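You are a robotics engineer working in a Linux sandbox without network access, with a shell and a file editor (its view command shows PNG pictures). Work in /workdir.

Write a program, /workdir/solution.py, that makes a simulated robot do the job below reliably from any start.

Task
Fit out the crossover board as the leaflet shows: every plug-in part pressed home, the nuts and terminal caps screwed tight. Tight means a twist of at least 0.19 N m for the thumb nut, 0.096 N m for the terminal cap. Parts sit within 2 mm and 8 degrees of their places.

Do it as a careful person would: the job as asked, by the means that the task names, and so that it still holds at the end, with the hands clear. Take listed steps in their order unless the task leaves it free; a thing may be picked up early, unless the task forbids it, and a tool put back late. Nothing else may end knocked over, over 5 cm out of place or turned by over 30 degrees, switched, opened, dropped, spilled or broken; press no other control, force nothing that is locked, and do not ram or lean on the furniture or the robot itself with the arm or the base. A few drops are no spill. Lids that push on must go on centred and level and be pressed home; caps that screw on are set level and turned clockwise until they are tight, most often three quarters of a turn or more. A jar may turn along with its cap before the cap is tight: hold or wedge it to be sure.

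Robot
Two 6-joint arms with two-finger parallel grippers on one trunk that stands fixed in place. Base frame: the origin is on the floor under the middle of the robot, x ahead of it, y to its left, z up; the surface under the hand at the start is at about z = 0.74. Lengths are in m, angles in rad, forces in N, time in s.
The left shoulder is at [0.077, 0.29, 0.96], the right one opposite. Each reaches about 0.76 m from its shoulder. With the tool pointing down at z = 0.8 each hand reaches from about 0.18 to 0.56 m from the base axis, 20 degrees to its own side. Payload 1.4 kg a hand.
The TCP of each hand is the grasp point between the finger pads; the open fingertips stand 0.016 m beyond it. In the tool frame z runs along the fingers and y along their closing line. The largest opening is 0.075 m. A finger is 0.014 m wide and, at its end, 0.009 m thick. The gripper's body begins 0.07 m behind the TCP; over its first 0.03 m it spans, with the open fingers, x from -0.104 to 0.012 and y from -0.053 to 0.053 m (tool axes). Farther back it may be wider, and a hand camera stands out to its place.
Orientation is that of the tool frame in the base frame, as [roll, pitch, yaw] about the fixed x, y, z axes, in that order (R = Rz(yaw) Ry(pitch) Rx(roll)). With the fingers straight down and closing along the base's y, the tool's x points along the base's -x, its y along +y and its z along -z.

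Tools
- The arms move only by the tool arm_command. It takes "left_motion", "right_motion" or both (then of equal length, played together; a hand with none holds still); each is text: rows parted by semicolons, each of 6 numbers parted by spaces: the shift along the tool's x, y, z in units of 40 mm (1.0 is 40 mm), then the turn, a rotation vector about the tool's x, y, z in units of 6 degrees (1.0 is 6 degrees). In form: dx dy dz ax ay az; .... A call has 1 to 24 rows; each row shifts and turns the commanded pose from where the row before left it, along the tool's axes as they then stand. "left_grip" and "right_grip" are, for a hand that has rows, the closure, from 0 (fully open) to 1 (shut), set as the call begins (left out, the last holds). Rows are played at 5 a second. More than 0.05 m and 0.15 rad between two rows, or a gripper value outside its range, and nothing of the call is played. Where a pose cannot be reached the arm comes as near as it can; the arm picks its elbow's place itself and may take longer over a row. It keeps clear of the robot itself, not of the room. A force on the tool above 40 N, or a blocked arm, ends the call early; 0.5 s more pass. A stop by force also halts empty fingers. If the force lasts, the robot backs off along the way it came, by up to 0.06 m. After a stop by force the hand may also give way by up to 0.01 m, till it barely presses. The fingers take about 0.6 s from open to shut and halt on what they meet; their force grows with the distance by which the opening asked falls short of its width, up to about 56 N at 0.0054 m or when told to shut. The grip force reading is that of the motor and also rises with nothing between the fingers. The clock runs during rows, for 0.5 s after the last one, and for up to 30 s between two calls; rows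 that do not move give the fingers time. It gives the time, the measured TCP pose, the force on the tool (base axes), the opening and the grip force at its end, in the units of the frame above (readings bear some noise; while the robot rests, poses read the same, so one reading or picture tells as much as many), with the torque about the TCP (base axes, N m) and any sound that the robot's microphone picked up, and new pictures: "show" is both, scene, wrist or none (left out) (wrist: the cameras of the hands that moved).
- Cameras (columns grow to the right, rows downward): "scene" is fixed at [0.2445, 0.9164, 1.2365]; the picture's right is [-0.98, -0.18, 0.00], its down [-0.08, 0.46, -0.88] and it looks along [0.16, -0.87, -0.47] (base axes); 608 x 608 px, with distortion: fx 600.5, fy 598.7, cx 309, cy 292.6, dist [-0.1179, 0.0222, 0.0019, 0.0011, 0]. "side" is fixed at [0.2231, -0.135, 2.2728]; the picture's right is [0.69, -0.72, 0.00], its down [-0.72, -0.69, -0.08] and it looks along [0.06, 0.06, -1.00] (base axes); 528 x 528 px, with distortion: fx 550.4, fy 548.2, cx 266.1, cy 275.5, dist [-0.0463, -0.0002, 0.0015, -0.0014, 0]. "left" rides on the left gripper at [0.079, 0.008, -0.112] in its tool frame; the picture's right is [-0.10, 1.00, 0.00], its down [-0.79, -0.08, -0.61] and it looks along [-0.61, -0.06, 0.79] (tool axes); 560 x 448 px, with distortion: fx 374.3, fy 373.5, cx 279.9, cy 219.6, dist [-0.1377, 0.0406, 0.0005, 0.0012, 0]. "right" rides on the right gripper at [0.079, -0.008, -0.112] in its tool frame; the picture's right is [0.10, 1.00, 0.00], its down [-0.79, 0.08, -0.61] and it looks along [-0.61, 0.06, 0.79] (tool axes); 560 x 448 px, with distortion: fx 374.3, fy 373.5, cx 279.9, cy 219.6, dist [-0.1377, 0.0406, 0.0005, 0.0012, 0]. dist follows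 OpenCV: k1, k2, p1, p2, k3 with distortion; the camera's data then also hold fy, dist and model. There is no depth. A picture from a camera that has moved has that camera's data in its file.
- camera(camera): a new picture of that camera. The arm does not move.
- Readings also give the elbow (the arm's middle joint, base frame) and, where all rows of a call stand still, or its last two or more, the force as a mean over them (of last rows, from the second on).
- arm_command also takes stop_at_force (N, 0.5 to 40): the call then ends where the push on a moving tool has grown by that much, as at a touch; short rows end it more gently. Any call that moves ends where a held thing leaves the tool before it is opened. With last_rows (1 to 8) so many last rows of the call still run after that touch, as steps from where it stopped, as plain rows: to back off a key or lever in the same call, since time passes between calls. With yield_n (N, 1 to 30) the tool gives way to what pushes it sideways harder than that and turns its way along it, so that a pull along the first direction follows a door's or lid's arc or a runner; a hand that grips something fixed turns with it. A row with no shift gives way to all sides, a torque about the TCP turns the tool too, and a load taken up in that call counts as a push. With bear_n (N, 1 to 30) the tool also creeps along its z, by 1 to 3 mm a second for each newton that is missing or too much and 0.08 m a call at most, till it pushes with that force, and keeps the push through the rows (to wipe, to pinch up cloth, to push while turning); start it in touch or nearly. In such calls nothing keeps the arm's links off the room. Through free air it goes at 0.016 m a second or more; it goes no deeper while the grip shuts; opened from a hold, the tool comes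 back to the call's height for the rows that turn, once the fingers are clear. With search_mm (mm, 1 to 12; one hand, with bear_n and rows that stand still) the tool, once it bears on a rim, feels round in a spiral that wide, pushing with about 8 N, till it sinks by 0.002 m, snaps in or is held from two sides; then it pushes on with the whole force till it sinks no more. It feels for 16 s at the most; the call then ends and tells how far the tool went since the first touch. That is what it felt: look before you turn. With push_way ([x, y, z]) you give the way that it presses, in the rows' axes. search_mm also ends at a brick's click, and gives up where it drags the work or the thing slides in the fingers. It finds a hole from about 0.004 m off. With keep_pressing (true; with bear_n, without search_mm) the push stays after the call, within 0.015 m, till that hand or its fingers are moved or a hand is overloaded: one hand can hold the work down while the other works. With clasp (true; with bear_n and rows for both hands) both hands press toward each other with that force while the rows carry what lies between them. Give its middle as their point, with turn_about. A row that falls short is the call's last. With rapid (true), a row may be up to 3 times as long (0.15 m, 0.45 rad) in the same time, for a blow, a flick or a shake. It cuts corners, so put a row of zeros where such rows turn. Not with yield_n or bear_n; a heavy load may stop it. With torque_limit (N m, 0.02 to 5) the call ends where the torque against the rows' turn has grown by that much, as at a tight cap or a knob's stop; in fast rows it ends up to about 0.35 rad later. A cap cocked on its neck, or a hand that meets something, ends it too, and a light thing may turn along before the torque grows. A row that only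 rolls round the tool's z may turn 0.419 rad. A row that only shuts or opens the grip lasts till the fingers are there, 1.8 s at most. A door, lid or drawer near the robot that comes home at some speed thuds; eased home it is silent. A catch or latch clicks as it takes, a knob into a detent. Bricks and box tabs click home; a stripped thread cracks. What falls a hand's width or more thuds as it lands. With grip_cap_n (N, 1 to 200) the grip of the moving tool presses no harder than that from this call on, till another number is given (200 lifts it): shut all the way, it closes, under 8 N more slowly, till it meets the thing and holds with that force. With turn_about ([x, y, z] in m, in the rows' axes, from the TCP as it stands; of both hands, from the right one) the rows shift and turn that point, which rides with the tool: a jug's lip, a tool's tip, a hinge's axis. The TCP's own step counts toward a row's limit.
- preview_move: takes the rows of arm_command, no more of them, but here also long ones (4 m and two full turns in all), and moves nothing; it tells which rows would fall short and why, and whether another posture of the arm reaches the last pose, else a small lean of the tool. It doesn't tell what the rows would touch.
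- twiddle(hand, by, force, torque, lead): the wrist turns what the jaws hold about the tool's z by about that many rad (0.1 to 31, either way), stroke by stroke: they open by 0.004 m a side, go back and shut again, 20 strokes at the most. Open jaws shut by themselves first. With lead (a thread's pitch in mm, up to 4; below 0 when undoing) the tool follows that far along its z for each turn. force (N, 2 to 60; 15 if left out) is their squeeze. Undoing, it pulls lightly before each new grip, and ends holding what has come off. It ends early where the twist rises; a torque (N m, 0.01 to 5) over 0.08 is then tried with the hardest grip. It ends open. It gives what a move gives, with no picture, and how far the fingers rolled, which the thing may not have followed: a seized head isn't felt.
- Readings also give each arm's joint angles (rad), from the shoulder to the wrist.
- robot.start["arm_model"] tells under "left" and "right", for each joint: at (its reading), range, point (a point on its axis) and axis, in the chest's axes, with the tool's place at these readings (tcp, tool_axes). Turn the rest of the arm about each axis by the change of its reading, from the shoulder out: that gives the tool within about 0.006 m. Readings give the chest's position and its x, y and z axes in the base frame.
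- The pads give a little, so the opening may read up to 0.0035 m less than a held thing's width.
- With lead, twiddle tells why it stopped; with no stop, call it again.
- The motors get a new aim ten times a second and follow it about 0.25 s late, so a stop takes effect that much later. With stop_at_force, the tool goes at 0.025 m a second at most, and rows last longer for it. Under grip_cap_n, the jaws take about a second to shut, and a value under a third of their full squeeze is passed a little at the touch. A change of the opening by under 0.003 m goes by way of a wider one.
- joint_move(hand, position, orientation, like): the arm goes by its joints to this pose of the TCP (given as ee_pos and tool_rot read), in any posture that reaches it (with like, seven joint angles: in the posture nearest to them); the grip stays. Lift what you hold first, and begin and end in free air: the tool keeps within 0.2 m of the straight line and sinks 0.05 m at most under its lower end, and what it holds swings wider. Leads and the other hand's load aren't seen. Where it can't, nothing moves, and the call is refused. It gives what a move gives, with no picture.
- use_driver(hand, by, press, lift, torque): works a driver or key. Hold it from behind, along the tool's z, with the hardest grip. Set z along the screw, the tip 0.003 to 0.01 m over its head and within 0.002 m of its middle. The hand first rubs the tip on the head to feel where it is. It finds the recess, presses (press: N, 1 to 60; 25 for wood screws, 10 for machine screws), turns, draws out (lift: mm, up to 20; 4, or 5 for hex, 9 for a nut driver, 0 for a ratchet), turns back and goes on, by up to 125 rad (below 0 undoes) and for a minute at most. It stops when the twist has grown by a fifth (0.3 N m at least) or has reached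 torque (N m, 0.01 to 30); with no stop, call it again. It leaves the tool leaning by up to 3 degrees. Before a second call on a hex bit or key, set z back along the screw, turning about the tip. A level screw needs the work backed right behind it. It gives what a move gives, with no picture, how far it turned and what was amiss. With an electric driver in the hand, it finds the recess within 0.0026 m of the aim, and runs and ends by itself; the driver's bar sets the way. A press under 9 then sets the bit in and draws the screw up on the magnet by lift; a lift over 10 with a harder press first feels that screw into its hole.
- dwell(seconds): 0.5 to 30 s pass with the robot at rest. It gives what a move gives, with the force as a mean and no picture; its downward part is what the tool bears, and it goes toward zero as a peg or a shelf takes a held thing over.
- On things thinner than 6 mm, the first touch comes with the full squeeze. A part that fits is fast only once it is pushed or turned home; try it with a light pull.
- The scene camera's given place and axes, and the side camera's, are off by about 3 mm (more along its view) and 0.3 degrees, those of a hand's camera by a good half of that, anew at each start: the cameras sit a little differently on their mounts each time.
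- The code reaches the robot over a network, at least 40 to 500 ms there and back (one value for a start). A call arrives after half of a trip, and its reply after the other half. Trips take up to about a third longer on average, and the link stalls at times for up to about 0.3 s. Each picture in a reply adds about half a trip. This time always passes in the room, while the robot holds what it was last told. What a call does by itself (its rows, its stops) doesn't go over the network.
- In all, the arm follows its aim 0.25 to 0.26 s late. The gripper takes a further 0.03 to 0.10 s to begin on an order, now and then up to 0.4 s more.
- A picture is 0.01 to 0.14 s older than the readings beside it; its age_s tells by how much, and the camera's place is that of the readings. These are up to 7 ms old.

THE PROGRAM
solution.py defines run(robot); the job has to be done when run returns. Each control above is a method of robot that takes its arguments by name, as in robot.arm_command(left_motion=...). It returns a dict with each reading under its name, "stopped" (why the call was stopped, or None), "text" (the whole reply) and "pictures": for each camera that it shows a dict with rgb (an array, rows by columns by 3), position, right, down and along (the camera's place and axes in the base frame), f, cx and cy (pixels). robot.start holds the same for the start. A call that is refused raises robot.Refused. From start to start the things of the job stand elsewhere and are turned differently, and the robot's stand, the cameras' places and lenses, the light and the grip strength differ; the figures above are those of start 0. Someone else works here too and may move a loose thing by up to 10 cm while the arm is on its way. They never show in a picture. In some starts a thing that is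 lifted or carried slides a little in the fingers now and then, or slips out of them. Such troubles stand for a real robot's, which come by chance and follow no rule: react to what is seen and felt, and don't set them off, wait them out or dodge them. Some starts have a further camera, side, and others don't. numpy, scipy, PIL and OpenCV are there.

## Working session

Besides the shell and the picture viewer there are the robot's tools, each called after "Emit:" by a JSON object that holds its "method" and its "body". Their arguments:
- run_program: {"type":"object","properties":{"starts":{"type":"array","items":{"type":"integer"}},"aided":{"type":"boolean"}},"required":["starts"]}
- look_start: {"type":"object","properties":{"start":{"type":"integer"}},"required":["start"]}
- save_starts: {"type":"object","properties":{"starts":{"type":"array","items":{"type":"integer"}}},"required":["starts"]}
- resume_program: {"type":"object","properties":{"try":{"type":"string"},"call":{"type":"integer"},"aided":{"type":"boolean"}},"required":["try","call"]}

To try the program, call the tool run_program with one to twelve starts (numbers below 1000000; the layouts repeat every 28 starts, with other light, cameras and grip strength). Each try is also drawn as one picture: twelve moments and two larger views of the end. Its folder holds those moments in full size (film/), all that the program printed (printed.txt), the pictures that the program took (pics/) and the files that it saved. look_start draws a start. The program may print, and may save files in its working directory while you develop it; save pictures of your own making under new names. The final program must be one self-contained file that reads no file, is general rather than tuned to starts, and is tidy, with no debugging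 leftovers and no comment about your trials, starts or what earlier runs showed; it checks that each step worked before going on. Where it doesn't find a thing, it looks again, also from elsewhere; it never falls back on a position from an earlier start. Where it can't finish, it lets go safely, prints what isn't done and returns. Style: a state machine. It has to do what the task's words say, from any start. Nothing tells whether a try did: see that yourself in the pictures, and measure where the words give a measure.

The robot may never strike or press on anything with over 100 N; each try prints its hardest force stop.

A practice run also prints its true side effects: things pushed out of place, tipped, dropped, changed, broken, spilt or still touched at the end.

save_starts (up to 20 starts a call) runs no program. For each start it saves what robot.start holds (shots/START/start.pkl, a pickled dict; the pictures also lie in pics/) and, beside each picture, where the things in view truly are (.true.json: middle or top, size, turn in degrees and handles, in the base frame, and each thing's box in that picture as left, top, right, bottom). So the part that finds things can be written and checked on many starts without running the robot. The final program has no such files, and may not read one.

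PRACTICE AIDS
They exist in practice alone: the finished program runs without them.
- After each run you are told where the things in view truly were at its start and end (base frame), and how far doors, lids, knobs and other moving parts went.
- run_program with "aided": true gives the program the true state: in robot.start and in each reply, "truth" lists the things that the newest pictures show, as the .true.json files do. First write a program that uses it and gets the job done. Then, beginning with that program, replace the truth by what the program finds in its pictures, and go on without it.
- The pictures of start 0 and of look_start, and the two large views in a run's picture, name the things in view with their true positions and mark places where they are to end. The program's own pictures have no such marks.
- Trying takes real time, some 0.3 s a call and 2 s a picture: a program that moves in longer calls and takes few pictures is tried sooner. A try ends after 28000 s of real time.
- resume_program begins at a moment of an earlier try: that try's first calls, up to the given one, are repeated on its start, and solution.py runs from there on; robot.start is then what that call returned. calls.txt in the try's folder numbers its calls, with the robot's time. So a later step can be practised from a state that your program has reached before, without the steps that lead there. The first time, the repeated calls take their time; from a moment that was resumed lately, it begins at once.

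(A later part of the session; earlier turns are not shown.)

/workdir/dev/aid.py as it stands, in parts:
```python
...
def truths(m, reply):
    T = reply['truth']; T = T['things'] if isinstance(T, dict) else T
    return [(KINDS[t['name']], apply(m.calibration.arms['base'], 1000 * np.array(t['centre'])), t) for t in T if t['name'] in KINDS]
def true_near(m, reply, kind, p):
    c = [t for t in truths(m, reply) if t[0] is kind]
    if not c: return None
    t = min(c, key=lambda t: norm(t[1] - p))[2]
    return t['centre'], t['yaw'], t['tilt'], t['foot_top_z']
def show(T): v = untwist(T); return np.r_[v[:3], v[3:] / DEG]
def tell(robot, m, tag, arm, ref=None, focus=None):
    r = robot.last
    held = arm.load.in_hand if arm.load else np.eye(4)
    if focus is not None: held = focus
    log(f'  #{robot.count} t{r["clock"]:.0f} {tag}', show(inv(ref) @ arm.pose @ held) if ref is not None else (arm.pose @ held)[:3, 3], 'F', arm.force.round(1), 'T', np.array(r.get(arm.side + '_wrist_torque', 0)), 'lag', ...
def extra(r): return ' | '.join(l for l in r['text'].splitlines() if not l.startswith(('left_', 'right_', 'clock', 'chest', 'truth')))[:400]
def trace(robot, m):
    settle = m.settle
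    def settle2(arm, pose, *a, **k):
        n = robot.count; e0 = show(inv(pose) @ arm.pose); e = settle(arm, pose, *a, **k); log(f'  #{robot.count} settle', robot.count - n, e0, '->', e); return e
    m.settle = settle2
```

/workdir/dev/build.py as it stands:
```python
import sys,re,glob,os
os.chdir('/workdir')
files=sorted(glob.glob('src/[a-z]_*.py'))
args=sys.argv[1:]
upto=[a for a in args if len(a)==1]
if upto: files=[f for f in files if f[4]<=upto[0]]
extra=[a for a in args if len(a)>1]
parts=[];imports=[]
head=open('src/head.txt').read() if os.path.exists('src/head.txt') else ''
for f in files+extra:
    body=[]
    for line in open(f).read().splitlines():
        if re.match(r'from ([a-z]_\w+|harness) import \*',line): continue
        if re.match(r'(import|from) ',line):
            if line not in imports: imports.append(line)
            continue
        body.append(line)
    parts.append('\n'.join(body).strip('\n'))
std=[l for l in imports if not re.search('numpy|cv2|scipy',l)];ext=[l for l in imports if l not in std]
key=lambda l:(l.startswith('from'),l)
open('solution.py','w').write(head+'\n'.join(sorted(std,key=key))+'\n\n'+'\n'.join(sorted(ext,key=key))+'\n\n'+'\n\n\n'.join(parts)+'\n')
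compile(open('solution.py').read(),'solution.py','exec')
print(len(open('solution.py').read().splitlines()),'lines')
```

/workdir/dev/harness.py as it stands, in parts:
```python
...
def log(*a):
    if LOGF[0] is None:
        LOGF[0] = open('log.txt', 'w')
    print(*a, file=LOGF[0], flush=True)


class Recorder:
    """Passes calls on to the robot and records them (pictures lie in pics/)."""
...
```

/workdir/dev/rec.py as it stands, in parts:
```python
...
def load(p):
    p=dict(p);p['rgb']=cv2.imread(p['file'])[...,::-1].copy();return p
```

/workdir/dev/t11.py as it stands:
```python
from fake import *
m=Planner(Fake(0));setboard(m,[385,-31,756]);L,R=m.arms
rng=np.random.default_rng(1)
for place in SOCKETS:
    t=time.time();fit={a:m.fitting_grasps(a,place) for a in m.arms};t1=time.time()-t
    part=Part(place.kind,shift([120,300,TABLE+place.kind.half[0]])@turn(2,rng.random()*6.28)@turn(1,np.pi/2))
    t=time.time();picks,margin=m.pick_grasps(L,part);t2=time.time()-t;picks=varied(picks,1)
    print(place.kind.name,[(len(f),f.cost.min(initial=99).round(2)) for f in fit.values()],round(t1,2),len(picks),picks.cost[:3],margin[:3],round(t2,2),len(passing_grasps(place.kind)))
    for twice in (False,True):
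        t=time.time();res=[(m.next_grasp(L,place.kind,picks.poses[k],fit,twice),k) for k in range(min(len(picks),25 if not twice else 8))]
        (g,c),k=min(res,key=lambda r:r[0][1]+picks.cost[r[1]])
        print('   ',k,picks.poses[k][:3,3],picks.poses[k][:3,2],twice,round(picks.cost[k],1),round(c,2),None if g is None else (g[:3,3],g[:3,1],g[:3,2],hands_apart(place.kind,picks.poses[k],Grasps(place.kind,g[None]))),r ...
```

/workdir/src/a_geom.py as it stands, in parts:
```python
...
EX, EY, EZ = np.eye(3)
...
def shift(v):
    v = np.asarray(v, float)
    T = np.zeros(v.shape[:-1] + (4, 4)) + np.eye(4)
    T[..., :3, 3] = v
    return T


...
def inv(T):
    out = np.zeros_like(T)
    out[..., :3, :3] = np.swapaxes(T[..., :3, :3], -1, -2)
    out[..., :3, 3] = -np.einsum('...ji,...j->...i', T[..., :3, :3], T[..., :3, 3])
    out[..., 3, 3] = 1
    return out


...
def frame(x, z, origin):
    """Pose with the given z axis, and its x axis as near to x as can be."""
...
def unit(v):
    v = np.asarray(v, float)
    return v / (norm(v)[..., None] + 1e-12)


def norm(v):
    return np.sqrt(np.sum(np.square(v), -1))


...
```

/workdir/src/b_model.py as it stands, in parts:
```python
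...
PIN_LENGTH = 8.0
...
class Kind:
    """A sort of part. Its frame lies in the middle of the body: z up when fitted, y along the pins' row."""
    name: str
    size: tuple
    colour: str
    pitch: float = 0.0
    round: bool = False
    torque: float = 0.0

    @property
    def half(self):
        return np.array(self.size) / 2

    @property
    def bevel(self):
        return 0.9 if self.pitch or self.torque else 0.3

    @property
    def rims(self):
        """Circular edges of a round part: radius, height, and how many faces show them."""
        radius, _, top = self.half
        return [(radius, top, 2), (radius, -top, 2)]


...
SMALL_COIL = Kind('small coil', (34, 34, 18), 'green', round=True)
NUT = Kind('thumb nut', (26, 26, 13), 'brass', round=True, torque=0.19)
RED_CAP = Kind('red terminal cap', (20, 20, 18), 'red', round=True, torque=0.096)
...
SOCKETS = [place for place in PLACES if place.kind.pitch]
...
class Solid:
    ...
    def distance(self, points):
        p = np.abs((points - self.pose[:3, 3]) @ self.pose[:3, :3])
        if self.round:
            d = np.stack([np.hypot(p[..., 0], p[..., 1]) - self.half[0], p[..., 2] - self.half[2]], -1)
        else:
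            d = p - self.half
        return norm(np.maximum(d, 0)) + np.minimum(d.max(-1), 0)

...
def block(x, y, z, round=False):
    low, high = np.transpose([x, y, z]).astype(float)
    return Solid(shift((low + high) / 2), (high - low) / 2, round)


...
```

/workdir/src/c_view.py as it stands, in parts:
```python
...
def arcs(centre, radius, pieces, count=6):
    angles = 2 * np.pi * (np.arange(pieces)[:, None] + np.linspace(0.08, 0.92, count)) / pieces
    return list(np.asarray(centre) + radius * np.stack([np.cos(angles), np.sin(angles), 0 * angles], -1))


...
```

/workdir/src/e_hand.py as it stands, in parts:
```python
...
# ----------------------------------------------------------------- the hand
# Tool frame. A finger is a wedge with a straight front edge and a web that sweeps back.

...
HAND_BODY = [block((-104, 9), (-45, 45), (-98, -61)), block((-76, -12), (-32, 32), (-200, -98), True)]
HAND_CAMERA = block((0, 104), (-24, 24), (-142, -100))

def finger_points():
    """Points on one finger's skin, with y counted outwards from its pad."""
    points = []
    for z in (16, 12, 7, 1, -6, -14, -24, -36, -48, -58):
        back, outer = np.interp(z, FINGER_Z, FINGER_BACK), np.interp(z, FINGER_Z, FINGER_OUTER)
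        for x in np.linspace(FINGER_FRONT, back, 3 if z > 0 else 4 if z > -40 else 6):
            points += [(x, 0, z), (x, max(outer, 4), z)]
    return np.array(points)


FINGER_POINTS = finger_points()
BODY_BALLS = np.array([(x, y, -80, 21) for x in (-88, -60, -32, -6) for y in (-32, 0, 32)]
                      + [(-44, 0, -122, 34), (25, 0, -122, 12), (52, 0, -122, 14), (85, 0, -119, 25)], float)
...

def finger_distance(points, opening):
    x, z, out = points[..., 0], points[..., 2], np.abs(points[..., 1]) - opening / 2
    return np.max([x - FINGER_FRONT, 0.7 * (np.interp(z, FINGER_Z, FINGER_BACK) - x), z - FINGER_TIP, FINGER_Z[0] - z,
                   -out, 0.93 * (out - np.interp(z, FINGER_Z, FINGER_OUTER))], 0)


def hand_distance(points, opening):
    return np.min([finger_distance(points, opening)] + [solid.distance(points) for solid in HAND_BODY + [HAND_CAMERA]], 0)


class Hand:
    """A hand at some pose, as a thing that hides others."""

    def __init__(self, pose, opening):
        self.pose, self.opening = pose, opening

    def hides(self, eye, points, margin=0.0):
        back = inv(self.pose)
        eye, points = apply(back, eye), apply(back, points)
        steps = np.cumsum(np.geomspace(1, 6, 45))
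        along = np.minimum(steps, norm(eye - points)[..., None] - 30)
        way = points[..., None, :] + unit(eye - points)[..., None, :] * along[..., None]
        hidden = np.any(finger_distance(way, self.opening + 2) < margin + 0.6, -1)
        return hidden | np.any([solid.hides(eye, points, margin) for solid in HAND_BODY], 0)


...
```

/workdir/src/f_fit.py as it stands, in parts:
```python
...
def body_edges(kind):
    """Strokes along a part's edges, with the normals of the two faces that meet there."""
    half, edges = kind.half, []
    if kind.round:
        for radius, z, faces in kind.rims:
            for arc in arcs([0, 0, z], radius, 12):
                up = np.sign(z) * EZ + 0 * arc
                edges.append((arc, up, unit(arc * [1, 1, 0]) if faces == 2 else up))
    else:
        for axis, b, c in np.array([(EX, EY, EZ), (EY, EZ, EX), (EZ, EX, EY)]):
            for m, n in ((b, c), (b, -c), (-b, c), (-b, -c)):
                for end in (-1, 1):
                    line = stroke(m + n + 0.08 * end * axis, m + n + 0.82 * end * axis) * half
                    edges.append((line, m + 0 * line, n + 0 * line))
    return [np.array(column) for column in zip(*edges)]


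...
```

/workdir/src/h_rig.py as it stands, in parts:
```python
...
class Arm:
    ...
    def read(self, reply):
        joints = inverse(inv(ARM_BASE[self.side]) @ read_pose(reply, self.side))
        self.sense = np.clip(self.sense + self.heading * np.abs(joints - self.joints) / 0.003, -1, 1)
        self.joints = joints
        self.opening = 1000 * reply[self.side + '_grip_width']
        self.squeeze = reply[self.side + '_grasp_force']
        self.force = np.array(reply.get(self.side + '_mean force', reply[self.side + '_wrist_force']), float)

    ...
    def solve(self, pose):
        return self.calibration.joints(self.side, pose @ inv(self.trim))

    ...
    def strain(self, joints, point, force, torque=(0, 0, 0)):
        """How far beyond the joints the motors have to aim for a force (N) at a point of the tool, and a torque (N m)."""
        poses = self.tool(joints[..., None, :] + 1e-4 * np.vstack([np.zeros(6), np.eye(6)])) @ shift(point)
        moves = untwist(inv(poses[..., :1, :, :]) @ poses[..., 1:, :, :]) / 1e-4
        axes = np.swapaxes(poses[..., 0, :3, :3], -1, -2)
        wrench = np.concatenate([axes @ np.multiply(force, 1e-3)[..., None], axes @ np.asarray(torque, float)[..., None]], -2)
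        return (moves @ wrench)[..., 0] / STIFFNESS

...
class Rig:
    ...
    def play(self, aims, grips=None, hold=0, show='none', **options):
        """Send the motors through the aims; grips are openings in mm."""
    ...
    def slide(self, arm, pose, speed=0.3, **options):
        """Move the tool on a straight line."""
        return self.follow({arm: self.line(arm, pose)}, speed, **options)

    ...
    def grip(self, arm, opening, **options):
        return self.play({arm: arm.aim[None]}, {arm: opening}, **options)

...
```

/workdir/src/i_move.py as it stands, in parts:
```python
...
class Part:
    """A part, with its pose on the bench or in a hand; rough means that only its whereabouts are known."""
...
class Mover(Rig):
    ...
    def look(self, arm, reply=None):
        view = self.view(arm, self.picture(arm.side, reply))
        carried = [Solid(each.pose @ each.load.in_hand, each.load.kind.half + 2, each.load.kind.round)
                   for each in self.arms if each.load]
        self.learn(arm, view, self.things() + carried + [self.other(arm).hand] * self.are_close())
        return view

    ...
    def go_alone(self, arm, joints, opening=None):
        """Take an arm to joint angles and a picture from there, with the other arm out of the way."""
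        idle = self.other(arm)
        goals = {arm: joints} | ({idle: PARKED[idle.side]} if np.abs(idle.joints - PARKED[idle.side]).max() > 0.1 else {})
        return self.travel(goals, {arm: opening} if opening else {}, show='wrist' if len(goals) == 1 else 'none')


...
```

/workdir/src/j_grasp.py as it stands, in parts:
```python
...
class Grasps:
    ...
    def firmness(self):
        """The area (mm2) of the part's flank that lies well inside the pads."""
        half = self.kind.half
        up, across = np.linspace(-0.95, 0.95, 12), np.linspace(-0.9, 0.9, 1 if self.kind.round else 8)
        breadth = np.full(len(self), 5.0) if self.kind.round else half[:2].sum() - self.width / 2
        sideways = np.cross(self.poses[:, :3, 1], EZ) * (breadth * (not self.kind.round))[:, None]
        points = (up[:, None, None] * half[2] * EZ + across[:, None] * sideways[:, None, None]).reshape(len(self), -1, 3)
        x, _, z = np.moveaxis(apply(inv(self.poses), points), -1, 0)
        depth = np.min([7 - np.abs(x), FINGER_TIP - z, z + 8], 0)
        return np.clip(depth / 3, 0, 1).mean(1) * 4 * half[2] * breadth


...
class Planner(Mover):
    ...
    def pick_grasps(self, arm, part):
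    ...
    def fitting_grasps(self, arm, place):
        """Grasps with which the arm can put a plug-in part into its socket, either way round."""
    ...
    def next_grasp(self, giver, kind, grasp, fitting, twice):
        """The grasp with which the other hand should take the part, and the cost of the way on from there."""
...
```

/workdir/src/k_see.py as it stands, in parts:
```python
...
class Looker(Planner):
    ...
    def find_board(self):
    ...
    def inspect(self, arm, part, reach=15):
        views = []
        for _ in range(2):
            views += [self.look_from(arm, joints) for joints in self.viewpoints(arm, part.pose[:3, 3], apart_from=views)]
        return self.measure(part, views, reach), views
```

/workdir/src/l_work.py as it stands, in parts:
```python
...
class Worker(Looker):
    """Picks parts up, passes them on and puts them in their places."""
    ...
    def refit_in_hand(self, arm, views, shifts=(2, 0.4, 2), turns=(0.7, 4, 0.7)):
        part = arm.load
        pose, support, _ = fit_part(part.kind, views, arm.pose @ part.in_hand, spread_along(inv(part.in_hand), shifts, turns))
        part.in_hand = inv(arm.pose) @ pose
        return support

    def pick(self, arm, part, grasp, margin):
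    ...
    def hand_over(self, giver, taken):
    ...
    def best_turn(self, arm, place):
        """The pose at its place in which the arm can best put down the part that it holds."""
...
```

View /workdir/dev/t.png

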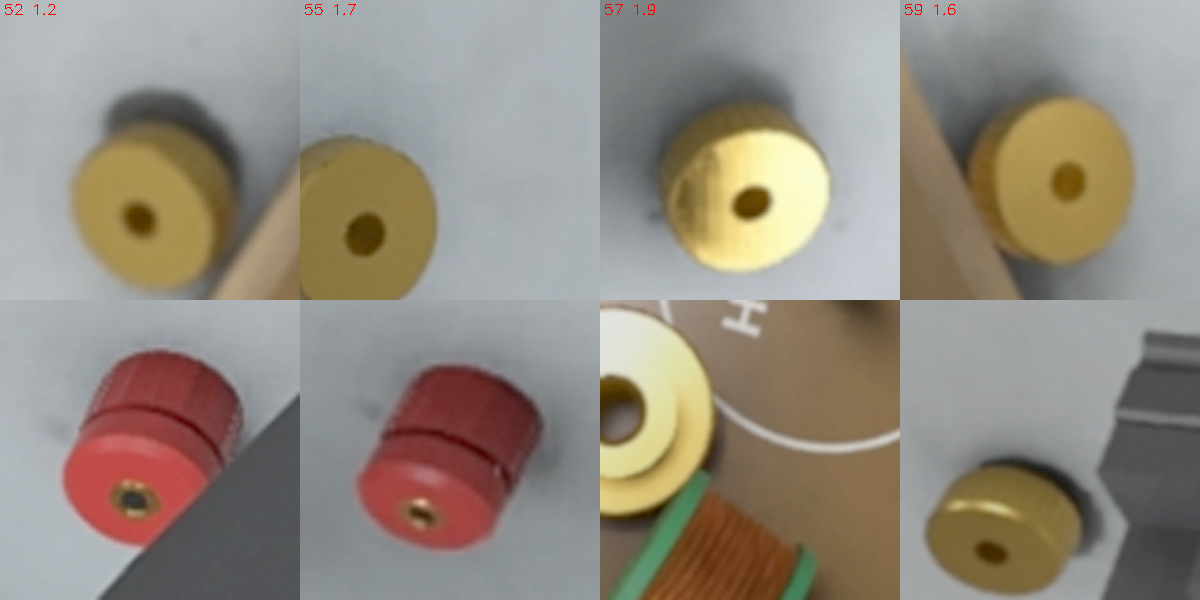

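```bash
cd /workdir; python - <<'E'
s=open('src/b_model.py').read()
s=s.replace("""    torque: float = 0.0

""","""    torque: float = 0.0
    hub: float = 0.0

""",1)
s=s.replace('''    @property
    def rims(self):
        """Circular edges of a round part: radius, height, and how many faces show them."""
        radius, _, top = self.half
        return [(radius, top, 2), (radius, -top, 2)]
''','''    @property
    def flank(self):
        """From which height to which the part has its full width."""
        return self.hub - self.half[2], self.half[2]
''')
s=s.replace("round=True, torque=0.19)","round=True, torque=0.19, hub=4)")
open('src/b_model.py','w').write(s)
s=open('src/f_fit.py').read()
s=s.replace('''        for radius, z, faces in kind.rims:
            for arc in arcs([0, 0, z], radius, 12):
                up = np.sign(z) * EZ + 0 * arc
                edges.append((arc, up, unit(arc * [1, 1, 0]) if faces == 2 else up))
''','''        for z in kind.flank:
            edges += [(arc, np.sign(z) * EZ + 0 * arc, unit(arc * [1, 1, 0])) for arc in arcs([0, 0, z], half[0], 12)]
''')
open('src/f_fit.py','w').write(s)
s=open('src/e_hand.py').read()
old=s[s.index("def finger_points():"):s.index("BODY_BALLS =")]
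new='''FINGER_BLOCKS = [block((-7, 7), (0, 9), (-14, 16)), block((-29.5, 7), (0.3, 9), (-14, 3.5)), block((-7, 7), (0, 12), (-14, -11.3)),
                 block((-54, 7), (1.3, 18), (-34, -14)), block((-97, 7), (3, 25), (-62, -34))]
FINGER_POINTS = np.array([(x, y, z) for xs, ys, z in [
    ((-7, 0, 7), (0, 9), 16), ((-7, 7), (0, 9), 10), ((7, -14, -22, -29.5), (0.3, 9), 3.5), ((7, -29.5), (0.3, 9), -4),
    ((7, -7), (12,), -11.3), ((7, -5, -17, -29), (18,), -14), ((7,), (0,), -14), ((-41, -54), (1.3, 9.5, 18), -14),
    ((7, -54), (1.3, 18), -24), ((7, -20, -47), (25,), -34), ((-68, -82, -97), (3, 14, 25), -34), ((7, -97), (3, 25), -50)]
    for x in xs for y in ys], float)
'''
s=s.replace("\n\n"+old,new)
s=s.replace("""# Tool frame. A finger is a wedge with a straight front edge and a web that sweeps back.""","""# Tool frame, with a finger's y counted outwards from its pad. A finger looks like a wedge whose web sweeps back,
# and needs the room of a stack of blocks.""")
s=s.replace("def finger_distance(points, opening):","def wedge_distance(points, opening):").replace("np.any(finger_distance(way","np.any(wedge_distance(way")
old=s[s.index("def hand_distance("):s.index("class Hand:")]
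new='''def hand_distance(points, opening):
    folded = np.stack([points[..., 0], np.abs(points[..., 1]) - opening / 2, points[..., 2]], -1)
    return np.min([solid.distance(folded) for solid in FINGER_BLOCKS]
                  + [solid.distance(points) for solid in HAND_BODY + [HAND_CAMERA]], 0)


'''
s=s.replace(old,new)
open('src/e_hand.py','w').write(s)
s=open('src/j_grasp.py').read()
s=s.replace('''        up, across = np.linspace(-0.95, 0.95, 12), np.linspace(-0.9, 0.9, 1 if self.kind.round else 8)''','''        low, high = self.kind.flank
        up, across = np.linspace(low + 0.5, high - 0.5, 12), np.linspace(-0.9, 0.9, 1 if self.kind.round else 8)''')
s=s.replace("(up[:, None, None] * half[2] * EZ +","(up[:, None, None] * EZ +").replace("mean(1) * 4 * half[2] * breadth","mean(1) * 2 * (high - low) * breadth")
open('src/j_grasp.py','w').write(s)
E
sed -n 1,32p src/e_hand.py; cd dev; python t11.py
```

```text
from d_calib import *


# ----------------------------------------------------------------- the hand
# Tool frame, with a finger's y counted outwards from its pad. A finger looks like a wedge whose web sweeps back,
# and needs the room of a stack of blocks.

OPEN = 75.0
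FINGER_Z = np.array([-68, -52, -40, -20, -12, 0, 8, 14, 16.0])
FINGER_BACK = np.array([-100, -90, -59, -38, -30.5, -19.5, -12, -7, -6])
FINGER_INNER = np.array([4.5, 4.5, 3.6, 1.7, 1.2, 0.45, 0.1, 0.4, 0.9])
FINGER_OUTER = np.array([25, 24.8, 19.9, 11.5, 8.2, 5.5, 4.6, 3, 1.7])
FINGER_FRONT, FINGER_TIP = 6.0, 16.0
HAND_BODY = [block((-104, 9), (-45, 45), (-98, -61)), block((-76, -12), (-32, 32), (-200, -98), True)]
HAND_CAMERA = block((0, 104), (-24, 24), (-142, -100))
FINGER_BLOCKS = [block((-7, 7), (0, 9), (-14, 16)), block((-29.5, 7), (0.3, 9), (-14, 3.5)), block((-7, 7), (0, 12), (-14, -11.3)),
                 block((-54, 7), (1.3, 18), (-34, -14)), block((-97, 7), (3, 25), (-62, -34))]
FINGER_POINTS = np.array([(x, y, z) for xs, ys, z in [
    ((-7, 0, 7), (0, 9), 16), ((-7, 7), (0, 9), 10), ((7, -14, -22, -29.5), (0.3, 9), 3.5), ((7, -29.5), (0.3, 9), -4),
    ((7, -7), (12,), -11.3), ((7, -5, -17, -29), (18,), -14), ((7,), (0,), -14), ((-41, -54), (1.3, 9.5, 18), -14),
    ((7, -54), (1.3, 18), -24), ((7, -20, -47), (25,), -34), ((-68, -82, -97), (3, 14, 25), -34), ((7, -97), (3, 25), -50)]
    for x in xs for y in ys], float)
BODY_BALLS = np.array([(x, y, -80, 21) for x in (-88, -60, -32, -6) for y in (-32, 0, 32)]
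                      + [(-44, 0, -122, 34), (25, 0, -122, 12), (52, 0, -122, 14), (85, 0, -119, 25)], float)


def hand_balls(opening):
    """The hand as balls: rows of x, y, z and radius."""
    finger = np.c_[FINGER_POINTS + [0, opening / 2, 0], np.zeros(len(FINGER_POINTS))]
    return np.vstack([finger, finger * [1, -1, 1, 1], BODY_BALLS])


film capacitor [(300, np.float64(1.14)), (146, np.float64(1.27))] 0.14 53 [0.91 0.91 0.91] [7. 7. 7.] 0.24 434
    4 [-9.46  0.   -6.  ] [ 1. -0. -0.] False 0.9 1.82 (array([-0.  , -2.28, 10.72]), array([-1.,  0.,  0.]), array([ 0.  ,  0.21, -0.98]), array([7.6])) 4.65
    0 [-9.46  0.    6.  ] [ 1. -0. -0.] True 0.9 inf None 2.33
film capacitor [(228, np.float64(1.18)), (234, np.float64(1.16))] 0.09 53 [0.91 0.91 0.91] [7. 7. 7.] 0.18 434
    13 [-10.71   0.   -11.03] [ 0.98 -0.    0.17] False 1.1 2.56 (array([ 0.07, -0.  , 18.89]), array([0., 1., 0.]), array([ 0.21, -0.  , -0.98]), array([4.35])) 2.56
    6 [-9.46  0.    9.  ] [ 1. -0. -0.] True 1.0 5.65 (array([  0.  ,   6.8 , -15.55]), array([-1.,  0.,  0.]), array([-0.  , -0.74,  0.67]), array([11.99])) 27.92
box capacitor [(176, np.float64(1.25)), (138, np.float64(1.28))] 0.08 66 [1.03 1.03 1.04] [7. 7. 7.] 0.19 392
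    23 [-11.87   0.   -11.23] [ 0.98 -0.    0.17] False 1.6 2.96 (array([ 0.  ,  0.  , 19.64]), array([0., 1., 0.]), array([ 0.,  0., -1.]), array([3.88])) 1.64
    2 [-10.64   0.     3.  ] [ 1. -0. -0.] True 1.0 6.21 (array([  0.  ,   1.02, -14.61]), array([-1.,  0.,  0.]), array([-0.  , -0.07,  1.  ]), array([5.7])) 10.86
can capacitor [(300, np.float64(1.17)), (300, np.float64(1.13))] 0.31 58 [1.03 1.04 1.04] [7. 7. 7.] 0.07 888
    24 [ -9.43   0.   -13.01] [0.94 0.   0.34] False 1.3 2.29 (array([ 0.  ,  0.  , 19.32]), array([0., 1., 0.]), array([ 0.,  0., -1.]), array([4.28])) 2.9
    5 [-7.32  0.    9.  ] [ 1.  0. -0.] True 1.0 5.69 (array([  0.  ,  -7.44, -16.12]), array([1., 0., 0.]), array([0.  , 0.74, 0.67]), array([8.85])) 21.21
link plug [(108, np.float64(1.38)), (276, np.float64(1.22))] 0.07 88 [1.1  1.1  1.11] [7. 7. 7.] 0.22 386
    16 [-10.87   0.    -9.  ] [ 1. -0. -0.] False 1.3 2.43 (array([ 0.  ,  0.  , 19.37]), array([-1.,  0.,  0.]), array([ 0.,  0., -1.]), array([5.46])) 3.22
    0 [-11.87   0.     3.  ] [ 1. -0. -0.] True 1.1 inf None 0.88
cement resistor [(300, np.float64(1.13)), (174, np.float64(1.2))] 0.1 54 [1.1 1.1 1.1] [7. 7. 7.] 0.12 428
    4 [-11.34   0.    -6.  ] [ 1. -0. -0.] False 1.1 1.9 (array([ 0.  ,  0.  , 11.34]), array([-1.,  0.,  0.]), array([ 0.,  0., -1.]), array([6.])) 4.33
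    6 [-11.34   0.    -9.  ] [ 1. -0. -0.] True 1.2 8.32 (array([ -0.  , -19.54,  12.89]), array([-1.,  0.,  0.]), array([ 0.  ,  0.96, -0.28]), array([5.52])) 2.34
power resistor [(298, np.float64(1.1)), (250, np.float64(1.12))] 0.11 76 [1.1  1.11 1.11] [7. 7. 7.] 0.18 424
    11 [-12.22   0.   -11.29] [ 0.98 -0.    0.17] False 1.2 2.25 (array([-0.45,  0.  , 21.37]), array([0., 1., 0.]), array([ 0.21, -0.  , -0.98]), array([6.78])) 2.52
    6 [-11.   0.   9.] [ 1. -0. -0.] True 1.1 5.73 (array([  0.  ,   7.21, -15.91]), array([-1.,  0.,  0.]), array([-0.  , -0.74,  0.67]), array([8.18])) 21.57
cement resistor [(216, np.float64(1.15)), (248, np.float64(1.14))] 0.1 55 [1.1 1.1 1.1] [7. 7. 7.] 0.14 428
    4 [-11.34   0.    -6.  ] [ 1. -0. -0.] False 1.1 1.84 (array([ 0.  ,  0.  , 11.34]), array([-1.,  0.,  0.]), array([ 0.,  0., -1.]), array([6.])) 4.91
    0 [-11.34   0.     0.  ] [ 1. -0. -0.] True 1.1 inf None 1.97
tweeter fuse [(124, np.float64(1.31)), (190, np.float64(1.26))] 0.1 45 [1.25 1.25 1.25] [7. 7. 7.] 0.16 386
    4 [-12.31   0.    -6.  ] [ 1. -0. -0.] False 1.4 1.83 (array([ 0.  ,  0.  , 12.81]), array([-1.,  0.,  0.]), array([ 0.,  0., -1.]), array([7.5])) 3.89
    0 [-12.31   0.     0.  ] [ 1. -0. -0.] True 1.2 inf None 1.23
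load plug [(102, np.float64(1.33)), (282, np.float64(1.2))] 0.1 52 [0.85 0.85 0.86] [7. 7. 7.] 0.15 430
    13 [ -9.21   0.   -10.76] [ 0.98 -0.    0.17] False 1.1 2.87 (array([ 0.29, -0.  , 17.89]), array([0., 1., 0.]), array([ 0.21, -0.  , -0.98]), array([3.33])) 2.57
    4 [-8.93  0.    6.  ] [ 1. -0. -0.] True 0.9 5.76 (array([ 0.  , -3.48, -7.13]), array([1., 0., 0.]), array([0.  , 0.44, 0.9 ]), array([8.17])) 14.79
```

```bash
cd /workdir; cat > dev/exp7.py <<'E'
def hover(robot, m, arm, part, place, off=(0, 0, 0)):
    pose = m.best_turn(arm, place); lift = place.mouth - place.z + PIN_LENGTH * bool(part.kind.pitch)
    m.go_alone(arm, arm.solve(shift([0, 0, lift + 25]) @ pose @ inv(part.in_hand)))
    reply = m.slide(arm, shift([0, 0, lift + 7]) @ pose @ inv(part.in_hand), hold=1, show='wrist'); v = m.look(arm, reply); h0 = part.in_hand
    log('inhand', m.refit_in_hand(arm, [v]), show(inv(h0) @ part.in_hand), 'trim', show(arm.trim))
    tell(robot, m, 'hover', arm, pose)
    return pose, lift
def peck(robot, m, arm, pose, lift, off, F=2.5, **o):
    G = inv(arm.load.in_hand); point = arm.load.in_hand[:3, 3]
    q = arm.solve(shift([[off[0], off[1], lift + z] for z in (6, 6, 6, 4, 2, 0.5, -1, -2)]) @ pose @ G)
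    aims = np.vstack([q, q[-1] + arm.strain(q[-1], point, [0, 0, -F / 2]), q[-1] + arm.strain(q[-1], point, [0, 0, -F])])
    return m.play({arm: aims}, hold=2, **o)
def run(robot):
    robot = Recorder(robot); m = Worker(robot); t0 = time.process_time(); trace(robot, m)
    try:
        m.find_board(); L, R = m.arms
        m.parts = [Part(k, shift(c), True) for k, c, t in truths(m, robot.start)]
        for place in (SOCKETS[7], SOCKETS[8], SOCKETS[3]):
            kind = place.kind
            part = min([p for p in m.parts if p.kind is kind], key=lambda p: norm(p.pose[:3, 3] - [-100, 250, 0])); arm = L
            log(kind.name, 'inspect', m.inspect(arm, part, 21)[0], show(part.pose))
            picks, margin = m.pick_grasps(arm, part); fit = {R: m.fitting_grasps(R, place)}
            ok = np.flatnonzero((picks.poses[:, 2, 3] < -3) & (picks.poses[:, 2, 0] > 0.5))[:12]
            res = [(m.next_grasp(L, kind, picks.poses[k], fit, False), k) for k in ok]
            (taken, c), k = min(res, key=lambda r: r[0][1] + picks.cost[r[1]]); log('plan', len(ok), c, picks.poses[k][:3].T, taken[:3].T)
            log('pick', m.pick(arm, part, picks.poses[k], margin[k]), show(picks.poses[k] @ part.in_hand)); tell(robot, m, 'lifted', arm)
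            log('hand', *m.hand_over(L, taken), show(taken @ part.in_hand)); arm = R; tell(robot, m, 'taken', arm)
            pose, lift = hover(robot, m, arm, part, place)
            for off in ((3, 0), (0, 2.5), (-2, 0), (0, -1.5), (1, 0), (0, 0), (0, 0)):
                r = peck(robot, m, arm, pose, lift, off); tell(robot, m, f'peck {off}', arm, pose)
            point = part.in_hand[:3, 3]
            for F in (5, 8, 12, 16, 22, 0, -4, 0):
                q = arm.joints; goal = q + arm.strain(q, point, [0, 0, -F])
                r = m.play({arm: np.linspace(arm.aim, goal, 4)[1:]}, hold=2, show='wrist' if F in (5, 22) else 'none'); tell(robot, m, f'press {F}', arm, pose); log('    ', extra(r).split('|')[1:] or '', true_near(m, r, kind, pose[:3, 3]) if r.get('pictures') else '')
            m.grip(arm, arm.opening + 10, hold=1); tell(robot, m, 'opened', arm, pose); arm.load = None; part.in_hand = None; part.pose = pose; part.place = place
            r = m.slide(arm, arm.pose @ shift([0, 0, -35]), show='wrist', hold=1); log(true_near(m, r, kind, pose[:3, 3]))
    except Exception:
        log(traceback.format_exc())
E
python dev/build.py l dev/harness.py dev/aid.py dev/exp7.py; python - <<'E'
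import json
for n in (0,3,5,14,19,22):
    t=json.load(open(f'/workdir/shots/{n}/pics/000_scene.true.json'))['things']
    print(n,[(x['name'][:5],x['centre'][:2],x['tilt']) for x in t if x['name'] in('cement resistor','tweeter fuse','can capacitor')])
E
```

```text
1827 lines
0 [('can c', [0.298, 0.167], 90), ('cemen', [0.555, 0.01], 90), ('cemen', [0.286, 0.251], 90), ('tweet', [0.496, 0.342], 90)]
3 [('can c', [0.299, 0.28], 90), ('cemen', [0.591, 0.22], 90), ('cemen', [0.405, 0.17], 90), ('tweet', [0.295, 0.366], 90)]
5 [('can c', [0.582, 0.339], 90), ('cemen', [0.517, 0.427], 90), ('cemen', [0.367, 0.095], 58), ('tweet', [0.593, 0.195], 90)]
14 [('can c', [0.525, 0.297], 90), ('cemen', [0.442, 0.425], 90), ('cemen', [0.271, 0.495], 90), ('tweet', [0.459, 0.207], 90)]
19 [('can c', [0.281, 0.509], 90), ('cemen', [0.513, 0.19], 90), ('cemen', [0.352, 0.521], 90), ('tweet', [0.293, 0.394], 90)]
22 [('can c', [0.298, 0.452], 90), ('cemen', [0.52, 0.238], 90), ('cemen', [0.385, 0.348], 90), ('tweet', [0.634, 0.278], 90)]
```

Emit:
{"method": "run_program", "body": {"starts": [14], "aided": true}}

```text
start 14: the program ran to its end; ended at 272 s after 135 calls; force stops 0; side effects: none; picture: runs/012_start14/film.png
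truly, at the start (base frame, m): large coil middle [0.336, -0.48, 0.753], turned -47.0 degrees; medium coil middle [0.424, -0.32, 0.751], turned -133.0 degrees; small coil middle [0.32, -0.183, 0.749], turned 164.0 degrees; film capacitor middle [0.44, 0.318, 0.748], turned -160.0 degrees; box capacitor middle [0.219, -0.02, 0.746], turned 52.0 degrees; film capacitor middle [0.252, 0.41, 0.748], turned 73.0 degrees; can capacitor middle [0.525, 0.297, 0.751], turned 124.0 degrees; cement resistor middle [0.442, 0.425, 0.746], turned -11.0 degrees; power resistor middle [0.23, 0.36, 0.746], turned -175.0 degrees; cement resistor middle [0.271, 0.495, 0.746], turned -153.0 degrees; tweeter fuse middle [0.459, 0.207, 0.745], turned -119.0 degrees; link plug middle [0.512, 0.044, 0.746], turned -171.0 degrees; load plug middle [0.25, 0.272, 0.749], turned -44.0 degrees; thumb nut middle [0.396, -0.241, 0.746], turned -5.0 degrees; thumb nut middle [0.287, -0.312, 0.746], turned 84.0 degrees; thumb nut middle [0.233, -0.094, 0.746], turned -32.0 degrees
truly, at the end (base frame, m): large coil middle [0.336, -0.48, 0.753], turned -47.0 degrees; medium coil middle [0.424, -0.32, 0.751], turned -133.0 degrees; small coil middle [0.32, -0.183, 0.749], turned 164.0 degrees; film capacitor middle [0.44, 0.318, 0.748], turned -160.0 degrees; box capacitor middle [0.219, -0.02, 0.746], turned 52.0 degrees; film capacitor middle [0.252, 0.41, 0.748], turned 73.0 degrees; can capacitor middle [0.323, 0.014, 0.767], turned -115.0 degrees; cement resistor middle [0.442, 0.425, 0.746], turned -11.0 degrees; power resistor middle [0.23, 0.36, 0.746], turned -175.0 degrees; cement resistor middle [0.288, 0.035, 0.774], turned 90.0 degrees; tweeter fuse middle [0.288, -0.02, 0.771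], turned 90.0 degrees; link plug middle [0.512, 0.044, 0.746], turned -171.0 degrees; load plug middle [0.25, 0.272, 0.749], turned -44.0 degrees; thumb nut middle [0.396, -0.241, 0.746], turned -5.0 degrees; thumb nut middle [0.287, -0.312, 0.746], turned 84.0 degrees; thumb nut middle [0.233, -0.094, 0.746], turned -32.0 degrees
```

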